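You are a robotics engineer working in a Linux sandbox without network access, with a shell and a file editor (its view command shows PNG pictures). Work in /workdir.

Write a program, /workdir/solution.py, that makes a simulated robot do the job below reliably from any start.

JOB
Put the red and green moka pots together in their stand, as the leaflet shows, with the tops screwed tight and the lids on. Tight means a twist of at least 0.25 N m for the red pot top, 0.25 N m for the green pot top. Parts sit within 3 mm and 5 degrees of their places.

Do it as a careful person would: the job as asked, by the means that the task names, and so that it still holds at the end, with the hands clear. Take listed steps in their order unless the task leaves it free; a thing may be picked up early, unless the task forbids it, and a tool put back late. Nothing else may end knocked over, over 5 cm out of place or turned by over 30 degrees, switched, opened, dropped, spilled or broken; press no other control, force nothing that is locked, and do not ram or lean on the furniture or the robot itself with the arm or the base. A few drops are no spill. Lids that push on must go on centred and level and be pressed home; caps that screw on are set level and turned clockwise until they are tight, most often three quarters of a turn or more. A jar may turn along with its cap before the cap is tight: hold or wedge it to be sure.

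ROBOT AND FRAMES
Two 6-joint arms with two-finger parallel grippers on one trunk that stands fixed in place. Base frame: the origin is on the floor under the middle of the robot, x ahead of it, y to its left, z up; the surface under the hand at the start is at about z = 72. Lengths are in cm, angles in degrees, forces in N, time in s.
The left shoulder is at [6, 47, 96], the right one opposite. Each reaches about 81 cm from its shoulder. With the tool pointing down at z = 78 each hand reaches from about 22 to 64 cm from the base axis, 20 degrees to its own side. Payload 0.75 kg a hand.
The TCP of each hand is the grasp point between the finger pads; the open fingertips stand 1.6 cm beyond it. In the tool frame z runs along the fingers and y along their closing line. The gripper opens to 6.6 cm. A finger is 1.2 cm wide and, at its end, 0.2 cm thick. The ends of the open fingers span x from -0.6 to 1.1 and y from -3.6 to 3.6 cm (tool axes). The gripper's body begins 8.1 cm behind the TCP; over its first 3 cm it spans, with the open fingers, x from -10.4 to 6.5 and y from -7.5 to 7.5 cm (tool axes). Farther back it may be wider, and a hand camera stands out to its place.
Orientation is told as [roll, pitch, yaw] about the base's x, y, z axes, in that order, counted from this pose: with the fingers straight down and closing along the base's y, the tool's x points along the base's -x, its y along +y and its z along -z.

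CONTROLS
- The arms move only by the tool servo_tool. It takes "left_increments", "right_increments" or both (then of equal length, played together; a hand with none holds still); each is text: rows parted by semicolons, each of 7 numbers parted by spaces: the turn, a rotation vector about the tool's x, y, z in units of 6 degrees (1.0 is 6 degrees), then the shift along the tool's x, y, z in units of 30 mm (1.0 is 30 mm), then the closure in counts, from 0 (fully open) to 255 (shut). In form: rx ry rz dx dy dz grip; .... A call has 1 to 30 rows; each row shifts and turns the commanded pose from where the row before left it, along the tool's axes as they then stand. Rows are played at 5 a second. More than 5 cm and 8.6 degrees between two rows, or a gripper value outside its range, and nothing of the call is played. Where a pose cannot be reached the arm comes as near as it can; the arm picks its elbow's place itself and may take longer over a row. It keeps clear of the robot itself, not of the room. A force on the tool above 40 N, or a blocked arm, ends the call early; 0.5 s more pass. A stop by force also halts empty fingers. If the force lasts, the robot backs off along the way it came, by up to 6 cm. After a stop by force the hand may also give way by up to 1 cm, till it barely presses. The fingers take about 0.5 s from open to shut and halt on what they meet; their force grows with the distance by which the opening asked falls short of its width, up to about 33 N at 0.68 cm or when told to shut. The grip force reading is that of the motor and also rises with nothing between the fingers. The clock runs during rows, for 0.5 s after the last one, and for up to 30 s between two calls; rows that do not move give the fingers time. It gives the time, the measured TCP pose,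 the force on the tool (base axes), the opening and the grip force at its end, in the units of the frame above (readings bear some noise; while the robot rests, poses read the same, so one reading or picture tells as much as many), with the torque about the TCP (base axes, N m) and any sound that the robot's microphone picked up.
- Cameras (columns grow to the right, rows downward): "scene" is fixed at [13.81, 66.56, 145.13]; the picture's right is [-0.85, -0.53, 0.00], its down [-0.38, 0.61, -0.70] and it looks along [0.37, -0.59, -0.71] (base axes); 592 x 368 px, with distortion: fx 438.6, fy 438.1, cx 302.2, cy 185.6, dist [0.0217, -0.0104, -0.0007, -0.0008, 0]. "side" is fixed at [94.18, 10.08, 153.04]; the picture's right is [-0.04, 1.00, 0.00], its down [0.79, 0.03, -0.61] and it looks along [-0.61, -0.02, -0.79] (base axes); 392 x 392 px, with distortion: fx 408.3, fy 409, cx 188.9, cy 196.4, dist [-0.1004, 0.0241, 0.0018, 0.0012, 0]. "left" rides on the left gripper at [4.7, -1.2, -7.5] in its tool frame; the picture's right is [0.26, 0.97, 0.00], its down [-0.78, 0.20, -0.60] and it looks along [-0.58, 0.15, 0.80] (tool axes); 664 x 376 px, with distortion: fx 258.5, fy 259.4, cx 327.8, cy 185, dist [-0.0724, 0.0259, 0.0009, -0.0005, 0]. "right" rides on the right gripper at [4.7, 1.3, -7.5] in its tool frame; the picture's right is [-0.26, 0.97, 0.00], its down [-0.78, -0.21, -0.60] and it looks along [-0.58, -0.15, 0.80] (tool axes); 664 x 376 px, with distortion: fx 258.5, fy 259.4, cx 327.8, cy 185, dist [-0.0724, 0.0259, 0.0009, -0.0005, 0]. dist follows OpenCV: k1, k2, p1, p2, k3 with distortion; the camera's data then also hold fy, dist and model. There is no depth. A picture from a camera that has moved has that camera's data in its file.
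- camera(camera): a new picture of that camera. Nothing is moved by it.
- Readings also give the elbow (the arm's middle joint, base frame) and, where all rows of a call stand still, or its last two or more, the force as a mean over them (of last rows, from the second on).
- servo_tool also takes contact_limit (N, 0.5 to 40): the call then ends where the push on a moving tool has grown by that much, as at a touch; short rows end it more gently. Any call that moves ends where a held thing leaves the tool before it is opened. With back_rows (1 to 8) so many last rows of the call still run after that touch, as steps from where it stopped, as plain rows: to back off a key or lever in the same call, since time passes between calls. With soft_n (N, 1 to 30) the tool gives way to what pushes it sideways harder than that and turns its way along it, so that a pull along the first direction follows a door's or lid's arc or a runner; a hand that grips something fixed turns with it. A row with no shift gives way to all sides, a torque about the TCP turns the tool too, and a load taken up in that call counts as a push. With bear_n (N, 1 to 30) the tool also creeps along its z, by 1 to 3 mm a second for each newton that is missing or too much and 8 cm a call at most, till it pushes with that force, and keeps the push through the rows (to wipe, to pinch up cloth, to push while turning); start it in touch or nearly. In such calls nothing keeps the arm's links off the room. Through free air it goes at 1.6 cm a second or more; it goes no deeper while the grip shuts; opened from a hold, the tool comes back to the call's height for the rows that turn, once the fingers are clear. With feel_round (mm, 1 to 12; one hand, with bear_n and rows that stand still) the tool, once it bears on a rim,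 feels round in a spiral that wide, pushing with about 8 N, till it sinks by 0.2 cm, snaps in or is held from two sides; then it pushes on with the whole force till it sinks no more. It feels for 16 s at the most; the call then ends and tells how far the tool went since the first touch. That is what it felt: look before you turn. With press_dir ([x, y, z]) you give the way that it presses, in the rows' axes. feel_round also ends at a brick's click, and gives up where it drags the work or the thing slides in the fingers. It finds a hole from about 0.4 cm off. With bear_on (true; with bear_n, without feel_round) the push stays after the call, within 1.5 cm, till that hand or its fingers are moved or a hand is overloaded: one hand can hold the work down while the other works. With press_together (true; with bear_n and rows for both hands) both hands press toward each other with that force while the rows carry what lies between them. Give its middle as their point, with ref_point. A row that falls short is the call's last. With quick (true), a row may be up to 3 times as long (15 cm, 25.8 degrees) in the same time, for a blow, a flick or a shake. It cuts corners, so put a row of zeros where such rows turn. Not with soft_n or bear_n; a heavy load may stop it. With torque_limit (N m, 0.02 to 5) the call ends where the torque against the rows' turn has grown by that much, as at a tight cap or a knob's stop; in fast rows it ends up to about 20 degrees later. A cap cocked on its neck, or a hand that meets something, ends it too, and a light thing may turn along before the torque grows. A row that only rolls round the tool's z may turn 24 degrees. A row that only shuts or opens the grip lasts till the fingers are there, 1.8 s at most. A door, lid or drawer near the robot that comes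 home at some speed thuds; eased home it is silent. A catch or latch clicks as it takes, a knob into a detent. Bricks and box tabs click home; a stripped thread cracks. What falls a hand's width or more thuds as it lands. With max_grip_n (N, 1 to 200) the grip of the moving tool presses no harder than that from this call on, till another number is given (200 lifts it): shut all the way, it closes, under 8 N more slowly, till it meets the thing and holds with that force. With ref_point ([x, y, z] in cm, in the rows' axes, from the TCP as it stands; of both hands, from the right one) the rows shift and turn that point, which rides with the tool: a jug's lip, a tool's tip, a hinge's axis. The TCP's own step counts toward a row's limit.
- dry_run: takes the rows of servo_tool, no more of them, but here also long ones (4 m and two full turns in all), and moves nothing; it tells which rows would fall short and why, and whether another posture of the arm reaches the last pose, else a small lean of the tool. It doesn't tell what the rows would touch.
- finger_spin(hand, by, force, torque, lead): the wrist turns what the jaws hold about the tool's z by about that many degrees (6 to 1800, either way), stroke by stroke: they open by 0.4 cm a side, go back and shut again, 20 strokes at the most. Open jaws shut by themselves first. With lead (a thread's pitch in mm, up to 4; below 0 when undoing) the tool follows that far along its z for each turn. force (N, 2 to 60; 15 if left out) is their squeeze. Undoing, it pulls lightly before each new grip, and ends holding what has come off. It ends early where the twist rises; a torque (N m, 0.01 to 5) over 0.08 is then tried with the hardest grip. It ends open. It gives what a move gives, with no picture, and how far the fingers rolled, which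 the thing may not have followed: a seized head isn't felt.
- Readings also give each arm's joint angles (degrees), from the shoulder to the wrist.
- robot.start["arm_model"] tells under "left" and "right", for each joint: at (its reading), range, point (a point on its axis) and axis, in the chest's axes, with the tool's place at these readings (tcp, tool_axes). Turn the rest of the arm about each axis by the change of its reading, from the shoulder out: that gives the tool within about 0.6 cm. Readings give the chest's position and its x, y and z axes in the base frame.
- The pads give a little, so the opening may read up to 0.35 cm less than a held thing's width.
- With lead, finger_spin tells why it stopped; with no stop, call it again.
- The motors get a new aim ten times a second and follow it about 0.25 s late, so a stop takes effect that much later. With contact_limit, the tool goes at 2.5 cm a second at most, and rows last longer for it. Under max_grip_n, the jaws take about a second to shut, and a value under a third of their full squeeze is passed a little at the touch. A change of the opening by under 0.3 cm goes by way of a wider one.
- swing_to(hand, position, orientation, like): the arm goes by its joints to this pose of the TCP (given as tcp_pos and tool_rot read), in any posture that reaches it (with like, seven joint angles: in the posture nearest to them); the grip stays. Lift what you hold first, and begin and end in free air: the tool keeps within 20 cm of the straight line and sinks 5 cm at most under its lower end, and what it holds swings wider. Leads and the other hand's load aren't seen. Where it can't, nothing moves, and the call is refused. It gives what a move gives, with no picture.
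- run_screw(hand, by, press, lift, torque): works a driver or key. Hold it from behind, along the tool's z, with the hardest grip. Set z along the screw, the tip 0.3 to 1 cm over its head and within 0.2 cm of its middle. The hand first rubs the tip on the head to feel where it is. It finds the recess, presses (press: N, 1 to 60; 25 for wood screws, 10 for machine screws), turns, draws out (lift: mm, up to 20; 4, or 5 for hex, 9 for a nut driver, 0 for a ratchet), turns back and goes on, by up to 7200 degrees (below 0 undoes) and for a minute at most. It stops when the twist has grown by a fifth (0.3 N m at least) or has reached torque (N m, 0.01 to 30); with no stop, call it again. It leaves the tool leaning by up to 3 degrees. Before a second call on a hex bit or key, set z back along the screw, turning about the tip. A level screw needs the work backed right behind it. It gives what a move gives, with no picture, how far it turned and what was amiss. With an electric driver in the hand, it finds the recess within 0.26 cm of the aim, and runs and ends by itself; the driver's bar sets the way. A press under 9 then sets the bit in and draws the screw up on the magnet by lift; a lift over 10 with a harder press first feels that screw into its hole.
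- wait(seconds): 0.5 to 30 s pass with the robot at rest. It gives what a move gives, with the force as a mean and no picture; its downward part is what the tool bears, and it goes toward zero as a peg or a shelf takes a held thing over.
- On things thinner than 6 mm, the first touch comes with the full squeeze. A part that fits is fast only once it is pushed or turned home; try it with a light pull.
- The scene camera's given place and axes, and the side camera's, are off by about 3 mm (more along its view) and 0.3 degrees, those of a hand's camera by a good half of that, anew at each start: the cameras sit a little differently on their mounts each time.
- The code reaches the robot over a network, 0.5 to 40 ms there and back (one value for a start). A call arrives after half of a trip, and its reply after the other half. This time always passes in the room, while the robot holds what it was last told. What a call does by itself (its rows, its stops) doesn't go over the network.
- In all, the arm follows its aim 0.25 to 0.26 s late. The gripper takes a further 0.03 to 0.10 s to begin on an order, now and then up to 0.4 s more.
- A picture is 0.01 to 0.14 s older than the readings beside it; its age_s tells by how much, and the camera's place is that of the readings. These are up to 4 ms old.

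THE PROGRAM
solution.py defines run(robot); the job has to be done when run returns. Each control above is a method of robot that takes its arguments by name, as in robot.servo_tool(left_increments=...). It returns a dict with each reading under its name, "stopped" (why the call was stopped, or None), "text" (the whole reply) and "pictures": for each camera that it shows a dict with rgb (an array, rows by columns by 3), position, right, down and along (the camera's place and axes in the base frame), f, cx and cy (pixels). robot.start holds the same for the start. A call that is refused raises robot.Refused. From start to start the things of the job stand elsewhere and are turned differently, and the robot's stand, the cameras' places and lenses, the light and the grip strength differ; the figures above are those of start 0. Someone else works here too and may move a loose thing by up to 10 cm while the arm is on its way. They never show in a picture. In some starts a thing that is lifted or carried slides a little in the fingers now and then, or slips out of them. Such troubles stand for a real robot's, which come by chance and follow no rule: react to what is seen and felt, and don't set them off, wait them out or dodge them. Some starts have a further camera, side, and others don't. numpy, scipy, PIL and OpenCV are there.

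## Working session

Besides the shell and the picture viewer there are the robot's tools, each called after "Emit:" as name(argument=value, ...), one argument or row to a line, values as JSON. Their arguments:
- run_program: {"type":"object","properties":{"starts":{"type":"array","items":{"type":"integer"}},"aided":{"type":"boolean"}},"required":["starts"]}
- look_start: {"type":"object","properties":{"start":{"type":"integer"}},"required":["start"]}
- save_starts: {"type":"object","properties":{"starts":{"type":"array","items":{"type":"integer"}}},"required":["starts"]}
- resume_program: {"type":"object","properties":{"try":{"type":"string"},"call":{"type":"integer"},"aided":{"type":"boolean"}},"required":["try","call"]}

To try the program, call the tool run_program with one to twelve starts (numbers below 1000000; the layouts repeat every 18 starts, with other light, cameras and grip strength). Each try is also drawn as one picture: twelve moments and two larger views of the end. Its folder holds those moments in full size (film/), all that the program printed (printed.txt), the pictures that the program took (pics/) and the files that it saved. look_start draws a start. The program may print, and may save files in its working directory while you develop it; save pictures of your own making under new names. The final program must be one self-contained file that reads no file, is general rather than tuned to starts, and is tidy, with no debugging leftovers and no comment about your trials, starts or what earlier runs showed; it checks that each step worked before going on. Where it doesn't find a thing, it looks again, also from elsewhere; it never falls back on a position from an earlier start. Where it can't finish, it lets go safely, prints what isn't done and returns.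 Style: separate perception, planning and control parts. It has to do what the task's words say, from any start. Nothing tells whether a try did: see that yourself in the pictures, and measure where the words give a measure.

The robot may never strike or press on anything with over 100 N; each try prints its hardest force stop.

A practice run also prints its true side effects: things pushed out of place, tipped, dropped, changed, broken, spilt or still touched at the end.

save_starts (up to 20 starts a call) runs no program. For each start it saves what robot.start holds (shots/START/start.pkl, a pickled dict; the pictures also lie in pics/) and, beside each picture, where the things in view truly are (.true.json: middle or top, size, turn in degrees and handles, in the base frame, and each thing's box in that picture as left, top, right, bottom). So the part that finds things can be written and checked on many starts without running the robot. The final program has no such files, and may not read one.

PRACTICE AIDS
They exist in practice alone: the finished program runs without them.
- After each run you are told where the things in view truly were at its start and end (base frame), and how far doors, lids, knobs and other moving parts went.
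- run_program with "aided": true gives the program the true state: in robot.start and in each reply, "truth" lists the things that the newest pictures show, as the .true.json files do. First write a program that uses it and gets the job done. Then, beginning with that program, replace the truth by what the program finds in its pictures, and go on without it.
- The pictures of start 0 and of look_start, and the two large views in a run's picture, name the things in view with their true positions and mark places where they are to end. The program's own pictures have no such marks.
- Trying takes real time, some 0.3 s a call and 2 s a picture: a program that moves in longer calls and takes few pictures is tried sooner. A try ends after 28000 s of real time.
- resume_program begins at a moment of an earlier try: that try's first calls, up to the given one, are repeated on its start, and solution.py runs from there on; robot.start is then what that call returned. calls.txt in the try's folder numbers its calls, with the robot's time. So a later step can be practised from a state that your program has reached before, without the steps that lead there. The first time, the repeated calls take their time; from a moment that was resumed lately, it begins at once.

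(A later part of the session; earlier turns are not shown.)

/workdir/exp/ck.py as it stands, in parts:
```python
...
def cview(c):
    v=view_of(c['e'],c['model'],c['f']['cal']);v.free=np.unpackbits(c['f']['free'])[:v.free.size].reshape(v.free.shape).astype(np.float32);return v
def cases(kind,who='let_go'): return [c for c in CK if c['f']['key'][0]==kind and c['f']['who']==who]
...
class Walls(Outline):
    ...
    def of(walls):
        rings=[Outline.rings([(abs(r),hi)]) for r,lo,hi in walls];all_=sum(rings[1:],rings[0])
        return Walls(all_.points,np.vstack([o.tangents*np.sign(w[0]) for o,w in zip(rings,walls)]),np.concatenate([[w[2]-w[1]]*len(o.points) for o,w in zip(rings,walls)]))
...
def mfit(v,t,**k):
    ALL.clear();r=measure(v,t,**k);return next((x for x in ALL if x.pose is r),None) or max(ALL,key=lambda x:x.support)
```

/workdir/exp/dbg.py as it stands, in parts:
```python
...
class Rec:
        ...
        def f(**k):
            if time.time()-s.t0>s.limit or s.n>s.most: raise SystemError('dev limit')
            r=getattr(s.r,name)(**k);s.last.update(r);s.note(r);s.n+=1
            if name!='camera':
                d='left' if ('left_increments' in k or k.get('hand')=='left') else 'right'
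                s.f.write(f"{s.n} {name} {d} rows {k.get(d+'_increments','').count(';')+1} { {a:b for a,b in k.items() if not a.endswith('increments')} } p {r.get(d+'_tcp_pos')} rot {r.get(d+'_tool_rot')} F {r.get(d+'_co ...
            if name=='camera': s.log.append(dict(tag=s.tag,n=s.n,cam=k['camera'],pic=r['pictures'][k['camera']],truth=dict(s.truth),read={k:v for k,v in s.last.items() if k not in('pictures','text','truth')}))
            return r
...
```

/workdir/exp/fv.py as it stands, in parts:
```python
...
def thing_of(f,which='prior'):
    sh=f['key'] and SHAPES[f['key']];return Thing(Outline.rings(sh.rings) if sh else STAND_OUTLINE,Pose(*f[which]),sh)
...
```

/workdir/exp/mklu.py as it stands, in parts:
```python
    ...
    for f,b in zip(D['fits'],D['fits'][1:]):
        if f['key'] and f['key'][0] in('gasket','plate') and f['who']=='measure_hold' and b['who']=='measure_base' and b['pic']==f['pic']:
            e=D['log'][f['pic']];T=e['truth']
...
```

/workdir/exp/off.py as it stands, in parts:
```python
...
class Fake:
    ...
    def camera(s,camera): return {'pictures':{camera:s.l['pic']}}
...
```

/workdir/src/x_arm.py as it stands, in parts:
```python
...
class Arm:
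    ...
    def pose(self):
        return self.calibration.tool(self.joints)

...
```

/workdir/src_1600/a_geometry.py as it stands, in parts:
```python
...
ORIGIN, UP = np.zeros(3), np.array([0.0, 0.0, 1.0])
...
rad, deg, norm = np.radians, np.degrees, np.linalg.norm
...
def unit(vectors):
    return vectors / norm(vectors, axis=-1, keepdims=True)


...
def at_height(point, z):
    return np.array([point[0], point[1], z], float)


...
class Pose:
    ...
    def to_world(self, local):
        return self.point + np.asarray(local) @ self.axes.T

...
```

```bash
cd /workdir/exp && cat > lu2.py <<'EOF'
from ck import *
C=[c for c in cases('plate','measure_hold') if c['b']['tilt']<=1]
G=[]
for c in C:
    v=cview(dict(c,f=c['fb']));b=thing_of(c['fb']);n=b.shape.radius-.25;b.outline=Walls.of([(n+.25,0.03,.8),(n-.43,.6,.6)]);G.append((mfit(v,b),b.shape.height))
for name,W in dict(z15=lambda n:[(n-.15,.15,.15)],z20=lambda n:[(n-.15,.2,.2)],z25=lambda n:[(n-.15,.25,.25)],r13=lambda n:[(n-.13,.15,.15)],r17=lambda n:[(n-.17,.15,.15)],r19=lambda n:[(n-.19,.15,.15)],r17w=lambda n:[(n-.17,.02,.15)]).items():
    E=[]
    for c,(g,h) in zip(C,G):
        v=cview(c);t=thing_of(c['f']);n=t.shape.radius+.15;t.outline=Walls.of(W(n));f=mfit(v,t,span=.6,rise=.3,tilt=.03,askew=True)
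        e=(f.pose.to_world([0,0,t.shape.height/2])-np.array(c['t']['centre']))-(g.pose.to_world([0,0,h/2])-np.array(c['b']['centre']))
        u=unit(at_height(f.pose.point-v.camera.point,0));w=np.cross(UP,u)
        E.append((e@u,e@w,e[2],deg(f.pose.tilt)-c['t']['tilt'],f.support,g.support))
    E=np.array(E);print(name,len(E),'median',np.median(E,0).round(3).tolist(),'sd',(np.subtract(*np.percentile(E,[84,16],axis=0))/2).round(3).tolist(),'|e|',np.percentile(norm(E[:,:2],axis=1),[50,80,95]).round(3).tolist(),flush=True)
EOF
time timeout 500 python3 lu2.py; cat /workdir/src/x_arm.py
```

```text
z15 144 median [0.077, -0.001, -0.042, 0.149, 0.857, 0.899] sd [0.082, 0.046, 0.07, 0.769, 0.076, 0.047] |e| [0.097, 0.152, 0.203]
z20 144 median [0.076, 0.0, -0.086, 0.088, 0.857, 0.899] sd [0.082, 0.047, 0.073, 0.763, 0.086, 0.047] |e| [0.094, 0.149, 0.199]
z25 144 median [0.062, 0.0, -0.125, 0.098, 0.859, 0.899] sd [0.085, 0.045, 0.078, 0.775, 0.083, 0.047] |e| [0.084, 0.15, 0.194]
r13 144 median [0.121, 0.0, -0.113, 0.054, 0.847, 0.899] sd [0.086, 0.045, 0.079, 0.843, 0.084, 0.047] |e| [0.132, 0.201, 0.271]
r17 144 median [0.021, -0.001, 0.03, 0.085, 0.854, 0.899] sd [0.076, 0.045, 0.069, 0.79, 0.077, 0.047] |e| [0.07, 0.111, 0.171]
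r19 144 median [-0.026, -0.001, 0.104, -0.036, 0.85, 0.899] sd [0.075, 0.046, 0.07, 0.784, 0.077, 0.047] |e| [0.071, 0.111, 0.159]
r17w 144 median [0.056, 0.0, 0.023, 0.224, 0.847, 0.899] sd [0.079, 0.045, 0.073, 0.985, 0.077, 0.047] |e| [0.08, 0.14, 0.2]
# ======================================================================================
# Control: one arm
# ======================================================================================

ROW_SHIFT, ROW_TURN = 3.0, rad(6.0)
SHOULDER = 1
SINKING_LEAD = rad(0.45)       # what the shoulder's command must be ahead for it to sink
RISING_LEAD = rad(-0.036)      # the same for rising, for each cm of reach
MOST_TRIM = rad(4.0)           # of any joint's command from its reading
COMPLIANCE = rad(1 / np.array([300, 250, 450, 100, 200, np.inf]))  # of each joint, for each N cm
FREE_PUSH, TOUCH_PUSH = 4.0, 7.2  # N that a sinking hand reads in free air, and when it has met something


class Arm:
    """Moves one hand in the calibrated frame and takes its pictures."""

    def __init__(self, robot, readings, side):
        self.robot, self.readings, self.side = robot, readings, side
        chest = Pose(np.array(readings["chest position"]), nearest_rotation(np.array(readings["chest axes"]).T))
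        self.chain = Chain(readings["arm_model"][side], chest)
        self.calibration = Calibration(self.chain)
        self.closure = 0
        self.forget_command()

    def read(self, name):
        return self.readings[f"{self.side}_{name}"]

    @property
    def read_pose(self):
        axes = Rotation.from_euler("xyz", self.read("tool_rot"), degrees=True).as_matrix() @ TOOL_DOWN
        return Pose(np.array(self.read("tcp_pos")), axes)

    @property
    def joints(self):
        """The joints' readings, refined by the finer reading of the tool's pose."""
        joints = rad(np.array(self.read("joint angles"))[MOVING_JOINTS])
        pose, jacobian, _ = self.chain.state(joints)
        weight = np.r_[[rad(0.03) / 0.01] * 3, [1.0] * 3]
        rows = np.vstack([jacobian * weight[:, None], np.eye(6)])
        wanted = np.r_[pose.error_to(self.read_pose) * weight, np.zeros(6)]
        return joints + np.linalg.lstsq(rows, wanted, rcond=None)[0]

    @property
    def pose(self):
        return self.calibration.tool(self.joints)

    @property
    def opening(self):
        return self.read("grip_width")

    @property
    def push(self):
        """The upward force on the tool, with the joints' friction in it."""
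        return self.read("contact_force")[2]

    @property
    def steady_push(self):
        """The push on a hand at rest, less the friction that then shows along the stretched arm."""
        return np.dot(self.read("contact_force"), UP - 0.28 * level(self.chain.heading(self.pose.point)))

    @property
    def twist(self):
        """The torque against a clockwise roll, with the joints' friction in it."""
        return self.read("moment")[2]

    def look(self):
        return self.view(self.robot.camera(camera=self.side)["pictures"][self.side])

    def view(self, picture):
        view = HandView(picture, self.side, self.joints, self.read_pose, self.opening)
        self.calibration.place(view)
        return view

    def play(self, commands, **options):
        """Plays a list of joint commands, a row or more each. Returns why it stopped, if it did."""
        rows, last = [], self.chain.pose(self.command)
        for joints in commands:
            pose = self.chain.pose(joints)
            shift, spin = pose.point - last.point, turn_of(last.axes.T @ pose.axes)
            count = max(1, math.ceil(norm(shift) / 4.5), math.ceil(deg(norm(spin)) / 8.0))
            for i in range(count):
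                local = shift @ last.axes @ turn(spin * i / count)
                numbers = np.r_[spin / ROW_TURN, local / ROW_SHIFT] / count
                rows.append(" ".join(f"{n:.5f}" for n in numbers))
            last = pose
        stopped = self.send(rows, **options)
        if not stopped:
            self.command = commands[-1]
        return stopped

    def send(self, rows, **options):
        for first in range(0, len(rows), 30):
            increments = "; ".join(f"{row} {self.closure}" for row in rows[first:first + 30])
            reply = self.robot.servo_tool(**{f"{self.side}_increments": increments}, **options)
            self.readings.update(reply)
            if reply["stopped"]:
                self.forget_command()
                return reply["stopped"]
        return None

    def forget_command(self):
        self.command, self.command_known = self.joints, False

    def shoulder_lead(self, joints, sinking):
        wrist = self.chain.wrist(self.chain.pose(joints))
        return SINKING_LEAD if sinking else RISING_LEAD * norm((wrist - self.chain.shoulder)[:2])

    def follow(self, poses, fine=False, rest=0, **options):
        """Goes through the poses, with the shoulder's friction made up for.

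        With `fine`, the trim that the other joints have been given stays.
        """
        offsets, last = self.calibration.offsets, self.joints
        trim, commands = np.clip(self.command - last, -MOST_TRIM, MOST_TRIM), []
        for pose in poses:
            joints = self.chain.solve(pose, last + offsets) - offsets
            change = joints[SHOULDER] - last[SHOULDER]
            if abs(change) > rad(0.1):
                lead = self.shoulder_lead(joints, change > 0)
                if abs(lead - trim[SHOULDER]) > rad(0.6) or not fine:
                    trim[SHOULDER] = lead
                    if not commands:
                        commands.append(last + trim)
            if not fine:
                trim[np.arange(6) != SHOULDER] *= 0.5
            commands.append(joints + trim)
            last = joints
        before = self.joints
        stopped = self.play(commands + commands[-1:] * rest, **options)
        travel = (self.joints - before)[SHOULDER]
        if not (stopped or self.command_known) and abs(travel) > rad(1.0):
            self.command, self.command_known = self.joints, True
            self.command[SHOULDER] += trim[SHOULDER]
        return stopped

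    def move(self, pose, step=3.0, **options):
        """Goes straight to `pose`, `step` cm a row, rolling the way that the wrist's range allows."""
        return self.follow(self.chain.line(self.pose, pose, step), **options)

    def error(self, goal, tip):
        """How far the point `tip` of the tool frame, and the tool's axes, are from `goal`."""
        pose = self.pose
        return np.r_[goal.to_world(tip) - pose.to_world(tip), pose.error_to(goal)[3:]]

    def nudge(self, error, tip, sink=0.0, gain=0.6):
        """One small step against the error, sideways and in angle, and `sink` cm down."""
        pose, jacobian, _ = self.chain.state(self.joints + self.calibration.offsets)
        jacobian[:3] += np.cross(jacobian[3:].T, pose.axes @ tip).T
        step = np.linalg.solve(jacobian, [0, 0, -sink, 0, 0, 0])
        weight = 1 / np.r_[0.04, 0.04, 0.4, rad([0.6, 0.6, 0.6])]
        rows = np.vstack([jacobian * weight[:, None], np.diag(1 / rad([1.0, 0.01, 1.0, 1.0, 1.0, 1.0]))])
        wanted = np.r_[error * [1, 1, 0, 1, 1, 1] * weight, np.zeros(6)]
        return self.play([self.command + step + gain * np.linalg.lstsq(rows, wanted, rcond=None)[0]])

    def settle(self, goal, tip=(0, 0, 0), within=0.06, angle=rad(0.8), tries=10):
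        """Brings the point `tip` of the tool frame over or under where `goal` has it."""
        for attempt in range(tries + 1):
            error = self.error(goal, tip)
            if norm(error[:2]) < within and norm(error[3:]) < angle:
                return True
            if attempt == tries or self.nudge(error, tip):
                return False

    def sink(self, goal, tip=(0, 0, 0), within=0.1, step=0.25):
        """Sinks to `goal` in small steps, keeping in line, unless it meets something first.

        Returns the height that is left.
        """
        waited = 0
        for count in range(80):
            error = self.error(goal, tip)
            if -error[2] < 0.08 or (count and self.push > TOUCH_PUSH):
                break
            waited = waited + 1 if norm(error[:2]) > within and waited < 3 else 0
            if self.nudge(error, tip, 0.0 if waited else min(step, max(-error[2] * 0.7, 0.1))):
                break
        return -self.error(goal, tip)[2]

    def rise(self, height, tip=(0, 0, 0), step=0.5):
        """Rises in small steps, keeping in line."""
        goal, command = self.pose.shifted(UP * height), self.command.copy()
        command[SHOULDER] = self.joints[SHOULDER] + 0.8 * self.shoulder_lead(self.joints, False)
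        stopped = self.play([command])
        for _ in range(30):
            error = self.error(goal, tip)
            if stopped or error[2] < 0.1:
                break
            stopped = self.nudge(error, tip, -step)
        return stopped

    def bear(self, force, below=0.0):
        """Adds about this force to what the hand bears on a point so far below its TCP."""
        jacobian = self.chain.state(self.joints)[1]
        return self.play([self.command + COMPLIANCE * (np.r_[force, np.cross(force, UP * below)] @ jacobian)])

    def press(self, force):
        """Presses straight down with about this force, until the hand is relaxed or stopped."""
        for _ in range(8):
            missing = min(force + FREE_PUSH - self.steady_push, 9.0)
            if missing < 1.5 or self.bear(-0.75 * missing * UP):
                return

    def still_presses(self):
        """Whether a press has lasted. An overload between two calls ends it and resets the command."""
        if self.steady_push < TOUCH_PUSH:
            self.forget_command()
        return self.steady_push >= TOUCH_PUSH

    def relax(self):
        """Stops pressing on whatever the hand touches."""
        if self.steady_push > 18.0:
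            self.play([self.command + (self.joints - self.command) / 4])
            self.still_presses()
        return self.play([self.joints])

    @property
    def roll_angle(self):
        """How far the hand is rolled counter-clockwise from the middle of its range."""
        return self.chain.roll(self.pose)

    @property
    def roll_room(self):
        """How far the hand can still roll clockwise."""
        return self.roll_angle + ROLL_RANGE

    def roll(self, angle, rest=0, **options):
        """Rolls the hand clockwise, if the angle is above zero."""
        if angle <= 0:
            return None
        clockwise = np.r_[np.zeros(5), np.sign(self.chain.axes[-1] @ self.chain.tool.axes[:, 2])]
        steps = np.linspace(0, angle, math.ceil(angle / rad(7.9)) + 1)[1:]
        commands = [self.command + clockwise * step for step in steps]
        return self.play(commands + commands[-1:] * rest, **options)

    def rest(self, rows):
        return self.play([self.command] * rows)

    def aim_opening(self, width):
        """Sets the opening that the fingers take with the next move."""
        self.closure = int(np.clip(round(255 * (1 - width / OPEN_WIDTH)), 0, 255))

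    def set_opening(self, width, force=200):
        self.aim_opening(width)
        return self.play([self.command], max_grip_n=force)


real	0m43.462s
user	0m41.075s
sys	0m2.378s
```

```bash
cd /workdir && cat exp/j1.py; cat exp/go.py; cat exp/dbg.py; cat exp/gaps.py; cat exp/cock.py
```

```text
# dev wrapper: records pictures, fits, truth and job states
import time,traceback,copy,os,sys
NAMES={('boiler','large'):'large boiler',('boiler','small'):'small boiler',('funnel','large'):'large filled funnel',('funnel','small'):'small filled funnel',('gasket','large'):'large gasket',('gasket','small'):'small gasket',('plate','large'):'large filter plate',('plate','small'):'small filter plate',('top','large'):'red pot top',('top','small'):'green pot top',('lid','large'):'red pot lid',('lid','small'):'green pot lid'}
G={'fits':[]};LOG=open('log.txt','w')
def log(*a): print(*a,file=LOG,flush=True)
def tfoot(thing):
    T=G['R'].truth;n=NAMES[thing.shape.kind,thing.shape.size] if thing.shape else 'pot stand'
    if n not in T: return None,None
    t=T[n];c=at_height(t['centre'],t['foot_top_z'][0])
    return (c+1.6*level(rad(t['yaw'])) if thing.shape and thing.shape.kind=='top' else c),t
_fit=fit_outline
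def fit_outline(*a,**k):
    G.setdefault('all',[]).append(_fit(*a,**k));return G['all'][-1]
_measure=measure
def measure(view,thing,*a,**k):
    prior=thing.pose;G['all']=[];r=_measure(view,thing,*a,**k);f=next((x for x in G['all'] if x.pose is r),None) or max(G['all'],key=lambda x:x.support);c,t=tfoot(thing);who=sys._getframe(1).f_code.co_name;who2=sys._getframe(2).f_code.co_name
    i=len(G['R'].log)-1
    G['fits'].append(dict(kw=k,pic=i,who=who,who2=who2,key=thing.shape and (thing.shape.kind,thing.shape.size),prior=(prior.point,prior.axes),fit=(f.pose.point,f.pose.axes),support=f.support,seen=f.seen,free=np.packbits(view.free>.5),cal=G['job'].arms[view.side].calibration.values.copy()))
    log('  [%d #%d] %s/%s %s'%(i,G['R'].n,who2,who,thing),f.pose.point,'d',f.pose.point-prior.point,'tilt',deg(f.pose.axes[:2,2]).round(1),'sup %.2f seen %.2f'%(f.support,f.seen),'' if r else 'NONE','' if c is None else '| true %s off %s t%s y%s'%(c.round(1),f.pose.point-c,t['tilt'],t['yaw']))
    return r
def state(job):
    b=job.bench;P=lambda p:(p.point,p.axes);h=job.hold
    return dict(arms={s:(a.calibration.values,a.command,a.command_known,a.closure) for s,a in job.arms.items()},side=job.arm.side,board=P(b.board.pose),stand=P(b.stand.pose),parts={(s.kind,s.size):P(p.pose) for s,p in b.parts.items()},placed=[(s.kind,s.size) for s in b.placed],tight=[(s.kind,s.size) for s in job.tight],aimed=[(s.kind,s.size) for s in job.screwed],home=job.stand_home,drags=job.drags,hold=h and ((h.part.shape.kind,h.part.shape.size),{k:(P(v) if isinstance(v,Pose) else v) for k,v in vars(h.move).items()},P(h.grasp)),model=job.readings['arm_model'])
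def restore(job,S):
    for s,a in job.arms.items(): a.calibration.values,a.command,a.command_known,a.closure=S['arms'][s]
    job.arm=job.arms[S['side']]
    job.bench=b=Bench(Thing(BOARD_OUTLINE,Pose(*S['board'])),Thing(STAND_OUTLINE,Pose(*S['stand'])),{SHAPES[k]:Thing(Outline.rings(SHAPES[k].rings),Pose(*p),SHAPES[k]) for k,p in S['parts'].items()})
    b.placed={SHAPES[k] for k in S['placed']};job.tight={SHAPES[k] for k in S['tight']};job.screwed={SHAPES[k] for k in S.get('aimed',[])};job.stand_home=S['home'];job.drags=S['drags']
    job.planner=Planner({s:a.chain for s,a in job.arms.items()},b)
    if S['hold']:
        k,m,g=S['hold'];job.hold=Hold(b.parts[SHAPES[k]],Move(**{a:(Pose(*v) if isinstance(v,tuple) else v) for a,v in m.items()}),Pose(*g),job.arm.opening,job.arm.look());job.measure_hold(job.hold.view)
def wrapm(cls,name,before=None,after=None):
    f=getattr(cls,name)
    def g(s,*a,**k):
        n=G['R'].n
        if before: before(s,*a,**k)
        r=f(s,*a,**k)
        if after: after(s,n,r,*a,**k)
        return r
    g.__code__=g.__code__.replace(co_name=name);setattr(cls,name,g)
def brief(A):
    L=A.readings;d=A.side;P=A.pose
    return 'p %s F %s M %s w %s %s'%(P.point,L[d+'_contact_force'],L[d+'_moment'],L[d+'_grip_width'],L[d+'_finger_force'])
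def b_step(job):
    n=G['R'].n+G['n0'];G['states'][n]=copy.deepcopy(state(job));log('== step at call',n,'t %.0f real %.0f'%(job.readings['time_s'],time.time()-G['t0']))
    if G.get('stop') and G['stop'](job): raise Impasse('dev stop')
wrapm(Job,'step',b_step)
wrapm(Job,'recover',lambda j,s,c:log('!! SETBACK',c,s,'| lost',s.lost))
wrapm(Planner,'move',after=lambda p,n,m,part:log('pick',part,'%s lean %.0f yaw %.0f cost %.1f spot %s'%(m.side,deg(math.atan2(m.grip.axes[0,2],-m.grip.axes[2,2])),deg(m.yaw),m.cost,m.spot),'RIGHTS hand tilt %.0f stance %.0f'%(deg(m.hand_pose(part.pose).tilt),deg(m.stance.tilt)) if m.rights else ''))
def a_fallen(j,n,r,thing,views):
    c,t=tfoot(thing)
    log('  locate_fallen',thing,r,len(views),'pics to',len(G['R'].log)-1,thing.shape and thing.pose.to_world([0,0,thing.shape.height/2]),'tilt %.0f'%deg(math.acos(np.clip(thing.pose.axes[2,2],-1,1))),t and (t['centre'],t['tilt']))
wrapm(Job,'locate_fallen',after=a_fallen)
def a_loc(j,n,r,thing,views,near=None):
    c,t=tfoot(thing);log('  locate',thing,r,len(views),'pics to',len(G['R'].log)-1,thing.pose.point,t and (t['centre'],t['tilt']))
wrapm(Job,'locate',after=a_loc)
wrapm(Job,'drag_stand',lambda j,s:log('drag',s))
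wrapm(Arm,'settle',after=lambda A,n,r,goal,tip=(0,0,0),**k:log('  settle',r,G['R'].n-n,A.error(goal,tip)[:3],deg(A.error(goal,tip)[3:])))
wrapm(Arm,'sink',after=lambda A,n,r,goal,tip=(0,0,0),**k:log('  sink left %.2f'%r,G['R'].n-n,A.error(goal,tip)[:2],brief(A)))
def b_rise(A,*a,**k): G['p']=A.pose.point
wrapm(Arm,'rise',b_rise,lambda A,n,r,*a,**k:log('  rise',G['R'].n-n,A.pose.point-G['p'],r or ''))
wrapm(Arm,'set_opening',after=lambda A,n,r,*a,**k:log('  grip',a,brief(A),r or ''))
def b_roll(A,*a,**k): G['room']=A.roll_room
wrapm(Arm,'roll',b_roll,lambda A,n,r,ang,*a,**k:log('  roll %.0f did %.0f'%(deg(ang),deg(G['room']-A.roll_room)),k,'#',G['R'].n,brief(A),'tilt %.1f'%deg(A.pose.tilt),(r or '')[:90]))
wrapm(Arm,'press',after=lambda A,n,r,f:log('  press',f,G['R'].n-n,brief(A),'tilt %.1f'%deg(A.pose.tilt)))
wrapm(Job,'measure_hold',after=lambda j,n,r,v:log('    grasp',j.hold.grasp.point,deg(j.hold.grasp.axes[:2,2]).round(1)))
_run=run
def dev_run(robot,resume=None,stop=None):
    R=G['R']=Rec(robot);G.update(states={},t0=time.time(),n0=0,stop=stop)
    init=Job.__init__
    if resume:
        S=pickle.load(open('/workdir/runs/%s/states.pkl'%resume[0],'rb'))[resume[1]];G['n0']=resume[1];R.start=dict(R.start,arm_model=S['model'])
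        Job.first_survey=lambda job:restore(job,S)
    def init2(job,r): init(job,r);G['job']=job
    Job.__init__=init2
    try: _run(R)
    except Exception: traceback.print_exc(file=sys.stdout)
    finally:
        print('calls',R.n,'pics',len(R.log),'t',R.last['time_s'],'real %.0f'%(time.time()-G['t0']))
        pickle.dump(G['states'],open('states.pkl','wb'));R.save(fits=G['fits'])
def run(robot): dev_run(robot)
import pickle,time
np.set_printoptions(precision=2,suppress=True,linewidth=200)
class Rec:
    """records pictures and truth"""
    limit,most,t0=3600,2100,time.time()
    def __init__(s,robot):
        s.r=robot;s.start=robot.start;s.Refused=robot.Refused;s.last=dict(robot.start);s.log=[];s.truth={};s.tag='';s.n=0;s.note(robot.start);s.f=open('trace.txt','w')
    def note(s,r):
        for t in (r.get('truth') or []): s.truth[t['name']]=t
    def __getattr__(s,name):
        def f(**k):
            if time.time()-s.t0>s.limit or s.n>s.most: raise SystemError('dev limit')
            r=getattr(s.r,name)(**k);s.last.update(r);s.note(r);s.n+=1
            if name!='camera':
                d='left' if ('left_increments' in k or k.get('hand')=='left') else 'right'
                s.f.write(f"{s.n} {name} {d} rows {k.get(d+'_increments','').count(';')+1} { {a:b for a,b in k.items() if not a.endswith('increments')} } p {r.get(d+'_tcp_pos')} rot {r.get(d+'_tool_rot')} F {r.get(d+'_contact_force')} M {r.get(d+'_moment')} w {r.get(d+'_grip_width')} {r.get(d+'_finger_force')} {[l for l in r['text'].split(chr(10)) if not l.startswith(('left','right','chest','time','stops so'))]}\n");s.f.flush()
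            if name=='camera': s.log.append(dict(tag=s.tag,n=s.n,cam=k['camera'],pic=r['pictures'][k['camera']],truth=dict(s.truth),read={k:v for k,v in s.last.items() if k not in('pictures','text','truth')}))
            return r
        return f
    def save(s,**k): pickle.dump(dict(log=s.log,model=s.start.get('arm_model'),**k),open('log.pkl','wb'))
def tr(R,*ns):
    for n in ns:
        t=R.truth[n];print('   truth',n,t['centre'],'yaw',t['yaw'],'tilt',t['tilt'],t['foot_top_z'])
def show(A,tag):
    L=A.readings;d=A.side;P=A.pose
    print(tag,'#',A.robot.n,'p',P.point,'rpy',Rotation.from_matrix(P.axes@TOOL_DOWN).as_euler('xyz',degrees=True).round(1),'F',L[d+'_contact_force'],'M',L[d+'_moment'],'w',L[d+'_grip_width'],L[d+'_finger_force'],[l[:150] for l in L['text'].split('\n') if not l.startswith(('left','right','chest','time','stops so'))] or '')
CALX={'left':np.array([0.27,0.48,-0.33,-1.76,1.48,1.54,0.14,0.03,0.11,0.11,-0.28,-0.03]),'right':np.array([0.67,0.26,0,-1.15,-0.38,0.73,-0.08,0.08,-0.02,0.01,-0.11,-0.01])}
def arms0(robot):
    R=Rec(robot);rd=dict(robot.start)
    if 'arm_model' not in rd: rd['arm_model']=pickle.load(open('/workdir/shots/0/start.pkl','rb'))['arm_model']
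    out=[]
    for s in('left','right'):
        A=Arm(R,rd,s);x=CALX[s].copy();x[:6]=rad(x[:6]);x[9:]=rad(x[9:]);A.calibration.values=x;out.append(A)
    return R,*out
DEBUG=[]
"""gap at seating and relative error of the line-up: gaps.py RUN..."""
import sys,glob,re,numpy as np,collections
np.set_printoptions(precision=2,suppress=True)
rows=collections.defaultdict(list)
vec=lambda s:np.array(s.split(),float)
for r in sys.argv[1:]:
  for d in sorted(glob.glob(f'/workdir/runs/{r}*')):
    L=open(d+'/log.txt').read().split('\n')
    for i,l in enumerate(L):
        m=re.search(r'(line_up|measure_base)/(measure_base|measure_stand) .*sup ([\d.]+).*off \[(.*?)\]',l)
        if m and 'NONE' not in l and 'measure_hold' in L[i-2]:
            h=re.search(r'measure_hold (\w+) (\w+) .*sup ([\d.]+).*off \[(.*?)\] t(\d+)',L[i-2])
            s=next((re.search(r'sink left (-?[\d.]+)',x) for x in L[i+1:i+4] if 'sink left' in x),None)
            if not(h and s): continue
            after=next((x for x in L[i+1:i+12] if 'let_go' in x or 'SETBACK' in x),'')
            t=re.search(r' t(\d+) y',after)
            rel=vec(h[4])-vec(m[4])
            rows[h[2]].append((float(s[1])-(0 if h[2]=='funnel' else .6),np.hypot(*rel[:2]),rel[2],float(h[3]),int(h[5]),int(t[1]) if t else -1,d[-11:]+' '+h[1][0]))
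for k,v in rows.items():
    a=np.array([x[:6] for x in v]);print(k,len(v),'gap pct',np.percentile(a[:,0],[0,10,50,90,100]),'rel',np.percentile(a[:,1],[50,90,100]))
    for x in sorted(v,reverse=True)[:6]: print('    gap %.2f rel %.2f dz %.2f sup %.2f heldtilt %d after %d %s'%x)
    for x in v:
        if x[5]>2: print('   T gap %.2f rel %.2f dz %.2f sup %.2f heldtilt %d after %d %s'%x)
# plate/gasket tilt just before the top comes, and the final thread angle
import pickle,sys,glob
for d in sorted(sum((glob.glob(f'/workdir/runs/{r}*') for r in sys.argv[1:]),[])):
    try: D=pickle.load(open(d+'/log.pkl','rb'))
    except Exception as e: continue
    for sz,top,z in (('large','red pot top',79),('small','green pot top',78.3)):
        b,g,p=f'{sz} boiler',f'{sz} gasket',f'{sz} filter plate'
        tot=0;last=None;pre=None;gpre=None;first=None
        for e in D['log']:
            T=e['truth']
            if not all(n in T for n in (b,g,p,top)): continue
            near=lambda n,r=2:abs(T[n]['centre'][0]-T[b]['centre'][0])<r and abs(T[n]['centre'][1]-T[b]['centre'][1])<r
            if near(g) and T[g]['foot_top_z'][0]<z+2 and not (near(p) and T[p]['foot_top_z'][0]<z+2.8): gpre=T[g]['tilt']
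            if z<T[top]['foot_top_z'][0]<z+1.3 and near(top):
                r=(T[b]['yaw']-T[top]['yaw'])%360
                if last is not None: tot+=(r-last+15)%360-15
                else: first=(T[g]['tilt'],T[p]['tilt'],T[p]['foot_top_z'],T[top]['foot_top_z'][0],T[top]['tilt'])
                last=r
            elif last is None and near(p): pre=(T[g]['tilt'],T[p]['tilt'])
        if last is not None: print(d[-12:],sz,'gasket',gpre,'pre',pre,'first',first,'end',tot,'<<<' if tot<560 else '')
    del D
```

```bash
cd /workdir/exp && timeout 500 python3 lu1.py | head -2; cd /workdir; python3 exp/gaps.py 036 037 038 | grep -A14 -E '^(gasket|plate)' | head -60; cat exp/sub.py
```

```text
gasket 0 204 median [-0.034, -0.011, 0.051, -0.068, 0.718, 0.737] sd [0.073, 0.049, 0.086, 0.741, 0.051, 0.094] |e| [0.072, 0.117, 0.184]
gasket 1 204 median [-0.025, -0.005, 0.072, -0.006, 0.783, 0.737] sd [0.06, 0.049, 0.07, 0.552, 0.057, 0.094] |e| [0.066, 0.104, 0.14]
gasket 62 gap pct [-0.1  -0.03  0.08  0.42  0.59] rel [0.08 0.18 0.42]
    gap 0.59 rel 0.14 dz 0.27 sup 0.69 heldtilt 2 after -1 38_start155 s
    gap 0.57 rel 0.08 dz 0.22 sup 0.72 heldtilt 1 after -1 38_start156 s
    gap 0.57 rel 0.04 dz 0.14 sup 0.65 heldtilt 1 after -1 37_start140 l
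    gap 0.53 rel 0.25 dz 0.37 sup 0.69 heldtilt 4 after -1 37_start144 s
    gap 0.50 rel 0.28 dz 0.36 sup 0.57 heldtilt 1 after -1 37_start144 s
    gap 0.47 rel 0.03 dz 0.04 sup 0.74 heldtilt 1 after -1 38_start160 s
   T gap 0.25 rel 0.10 dz 0.00 sup 0.72 heldtilt 0 after 6 37_start140 l
   T gap 0.17 rel 0.09 dz 0.09 sup 0.73 heldtilt 1 after 6 37_start143 s
   T gap 0.17 rel 0.16 dz 0.43 sup 0.67 heldtilt 9 after 7 37_start144 s
   T gap 0.11 rel 0.08 dz -0.09 sup 0.69 heldtilt 0 after 4 38_start152 s
   T gap 0.22 rel 0.16 dz 0.22 sup 0.70 heldtilt 4 after 4 38_start153 l
   T gap 0.29 rel 0.19 dz 0.41 sup 0.72 heldtilt 5 after 7 38_start159 s
   T gap 0.16 rel 0.13 dz 0.08 sup 0.71 heldtilt 1 after 4 38_start159 s
   T gap 0.12 rel 0.08 dz 0.03 sup 0.73 heldtilt 1 after 4 38_start161 s
plate 46 gap pct [-0.12 -0.06  0.02  0.13  0.27] rel [0.09 0.17 0.39]
    gap 0.27 rel 0.25 dz 0.30 sup 0.82 heldtilt 2 after 10 38_start152 s
    gap 0.25 rel 0.01 dz 0.01 sup 0.79 heldtilt 0 after 0 37_start142 s
    gap 0.24 rel 0.39 dz -0.03 sup 0.97 heldtilt 1 after 7 37_start143 s
    gap 0.19 rel 0.09 dz 0.02 sup 0.93 heldtilt 0 after 5 38_start159 s
    gap 0.14 rel 0.08 dz 0.13 sup 0.74 heldtilt 1 after 0 38_start153 s
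    gap 0.12 rel 0.01 dz 0.18 sup 0.82 heldtilt 2 after 0 38_start158 s
   T gap 0.24 rel 0.39 dz -0.03 sup 0.97 heldtilt 1 after 7 37_start143 s
   T gap 0.27 rel 0.25 dz 0.30 sup 0.82 heldtilt 2 after 10 38_start152 s
   T gap 0.19 rel 0.09 dz 0.02 sup 0.93 heldtilt 0 after 5 38_start159 s
top 47 gap pct [-0.45  0.01  0.05  0.11  0.71] rel [0.14 0.24 0.33]
    gap 0.71 rel 0.31 dz -0.18 sup 0.72 heldtilt 1 after -1 38_start152 s
    gap 0.14 rel 0.18 dz 0.11 sup 0.64 heldtilt 1 after 0 38_start155 s
    gap 0.13 rel 0.11 dz 0.00 sup 0.77 heldtilt 1 after 0 38_start161 s
    gap 0.13 rel 0.06 dz 0.12 sup 0.70 heldtilt 1 after 0 38_start157 s
import os
os.chdir('/workdir')
def sub(f,a,b,n=1):
    s=open(f).read(); assert s.count(a)>=1,(f,a); open(f,'w').write(s.replace(a,b) if n==0 else s.replace(a,b,n))
def between(f,a,b,new):
    s=open(f).read(); i=s.index(a); j=s.index(b,i) if b else len(s); open(f,'w').write(s[:i]+new+s[j:])
```

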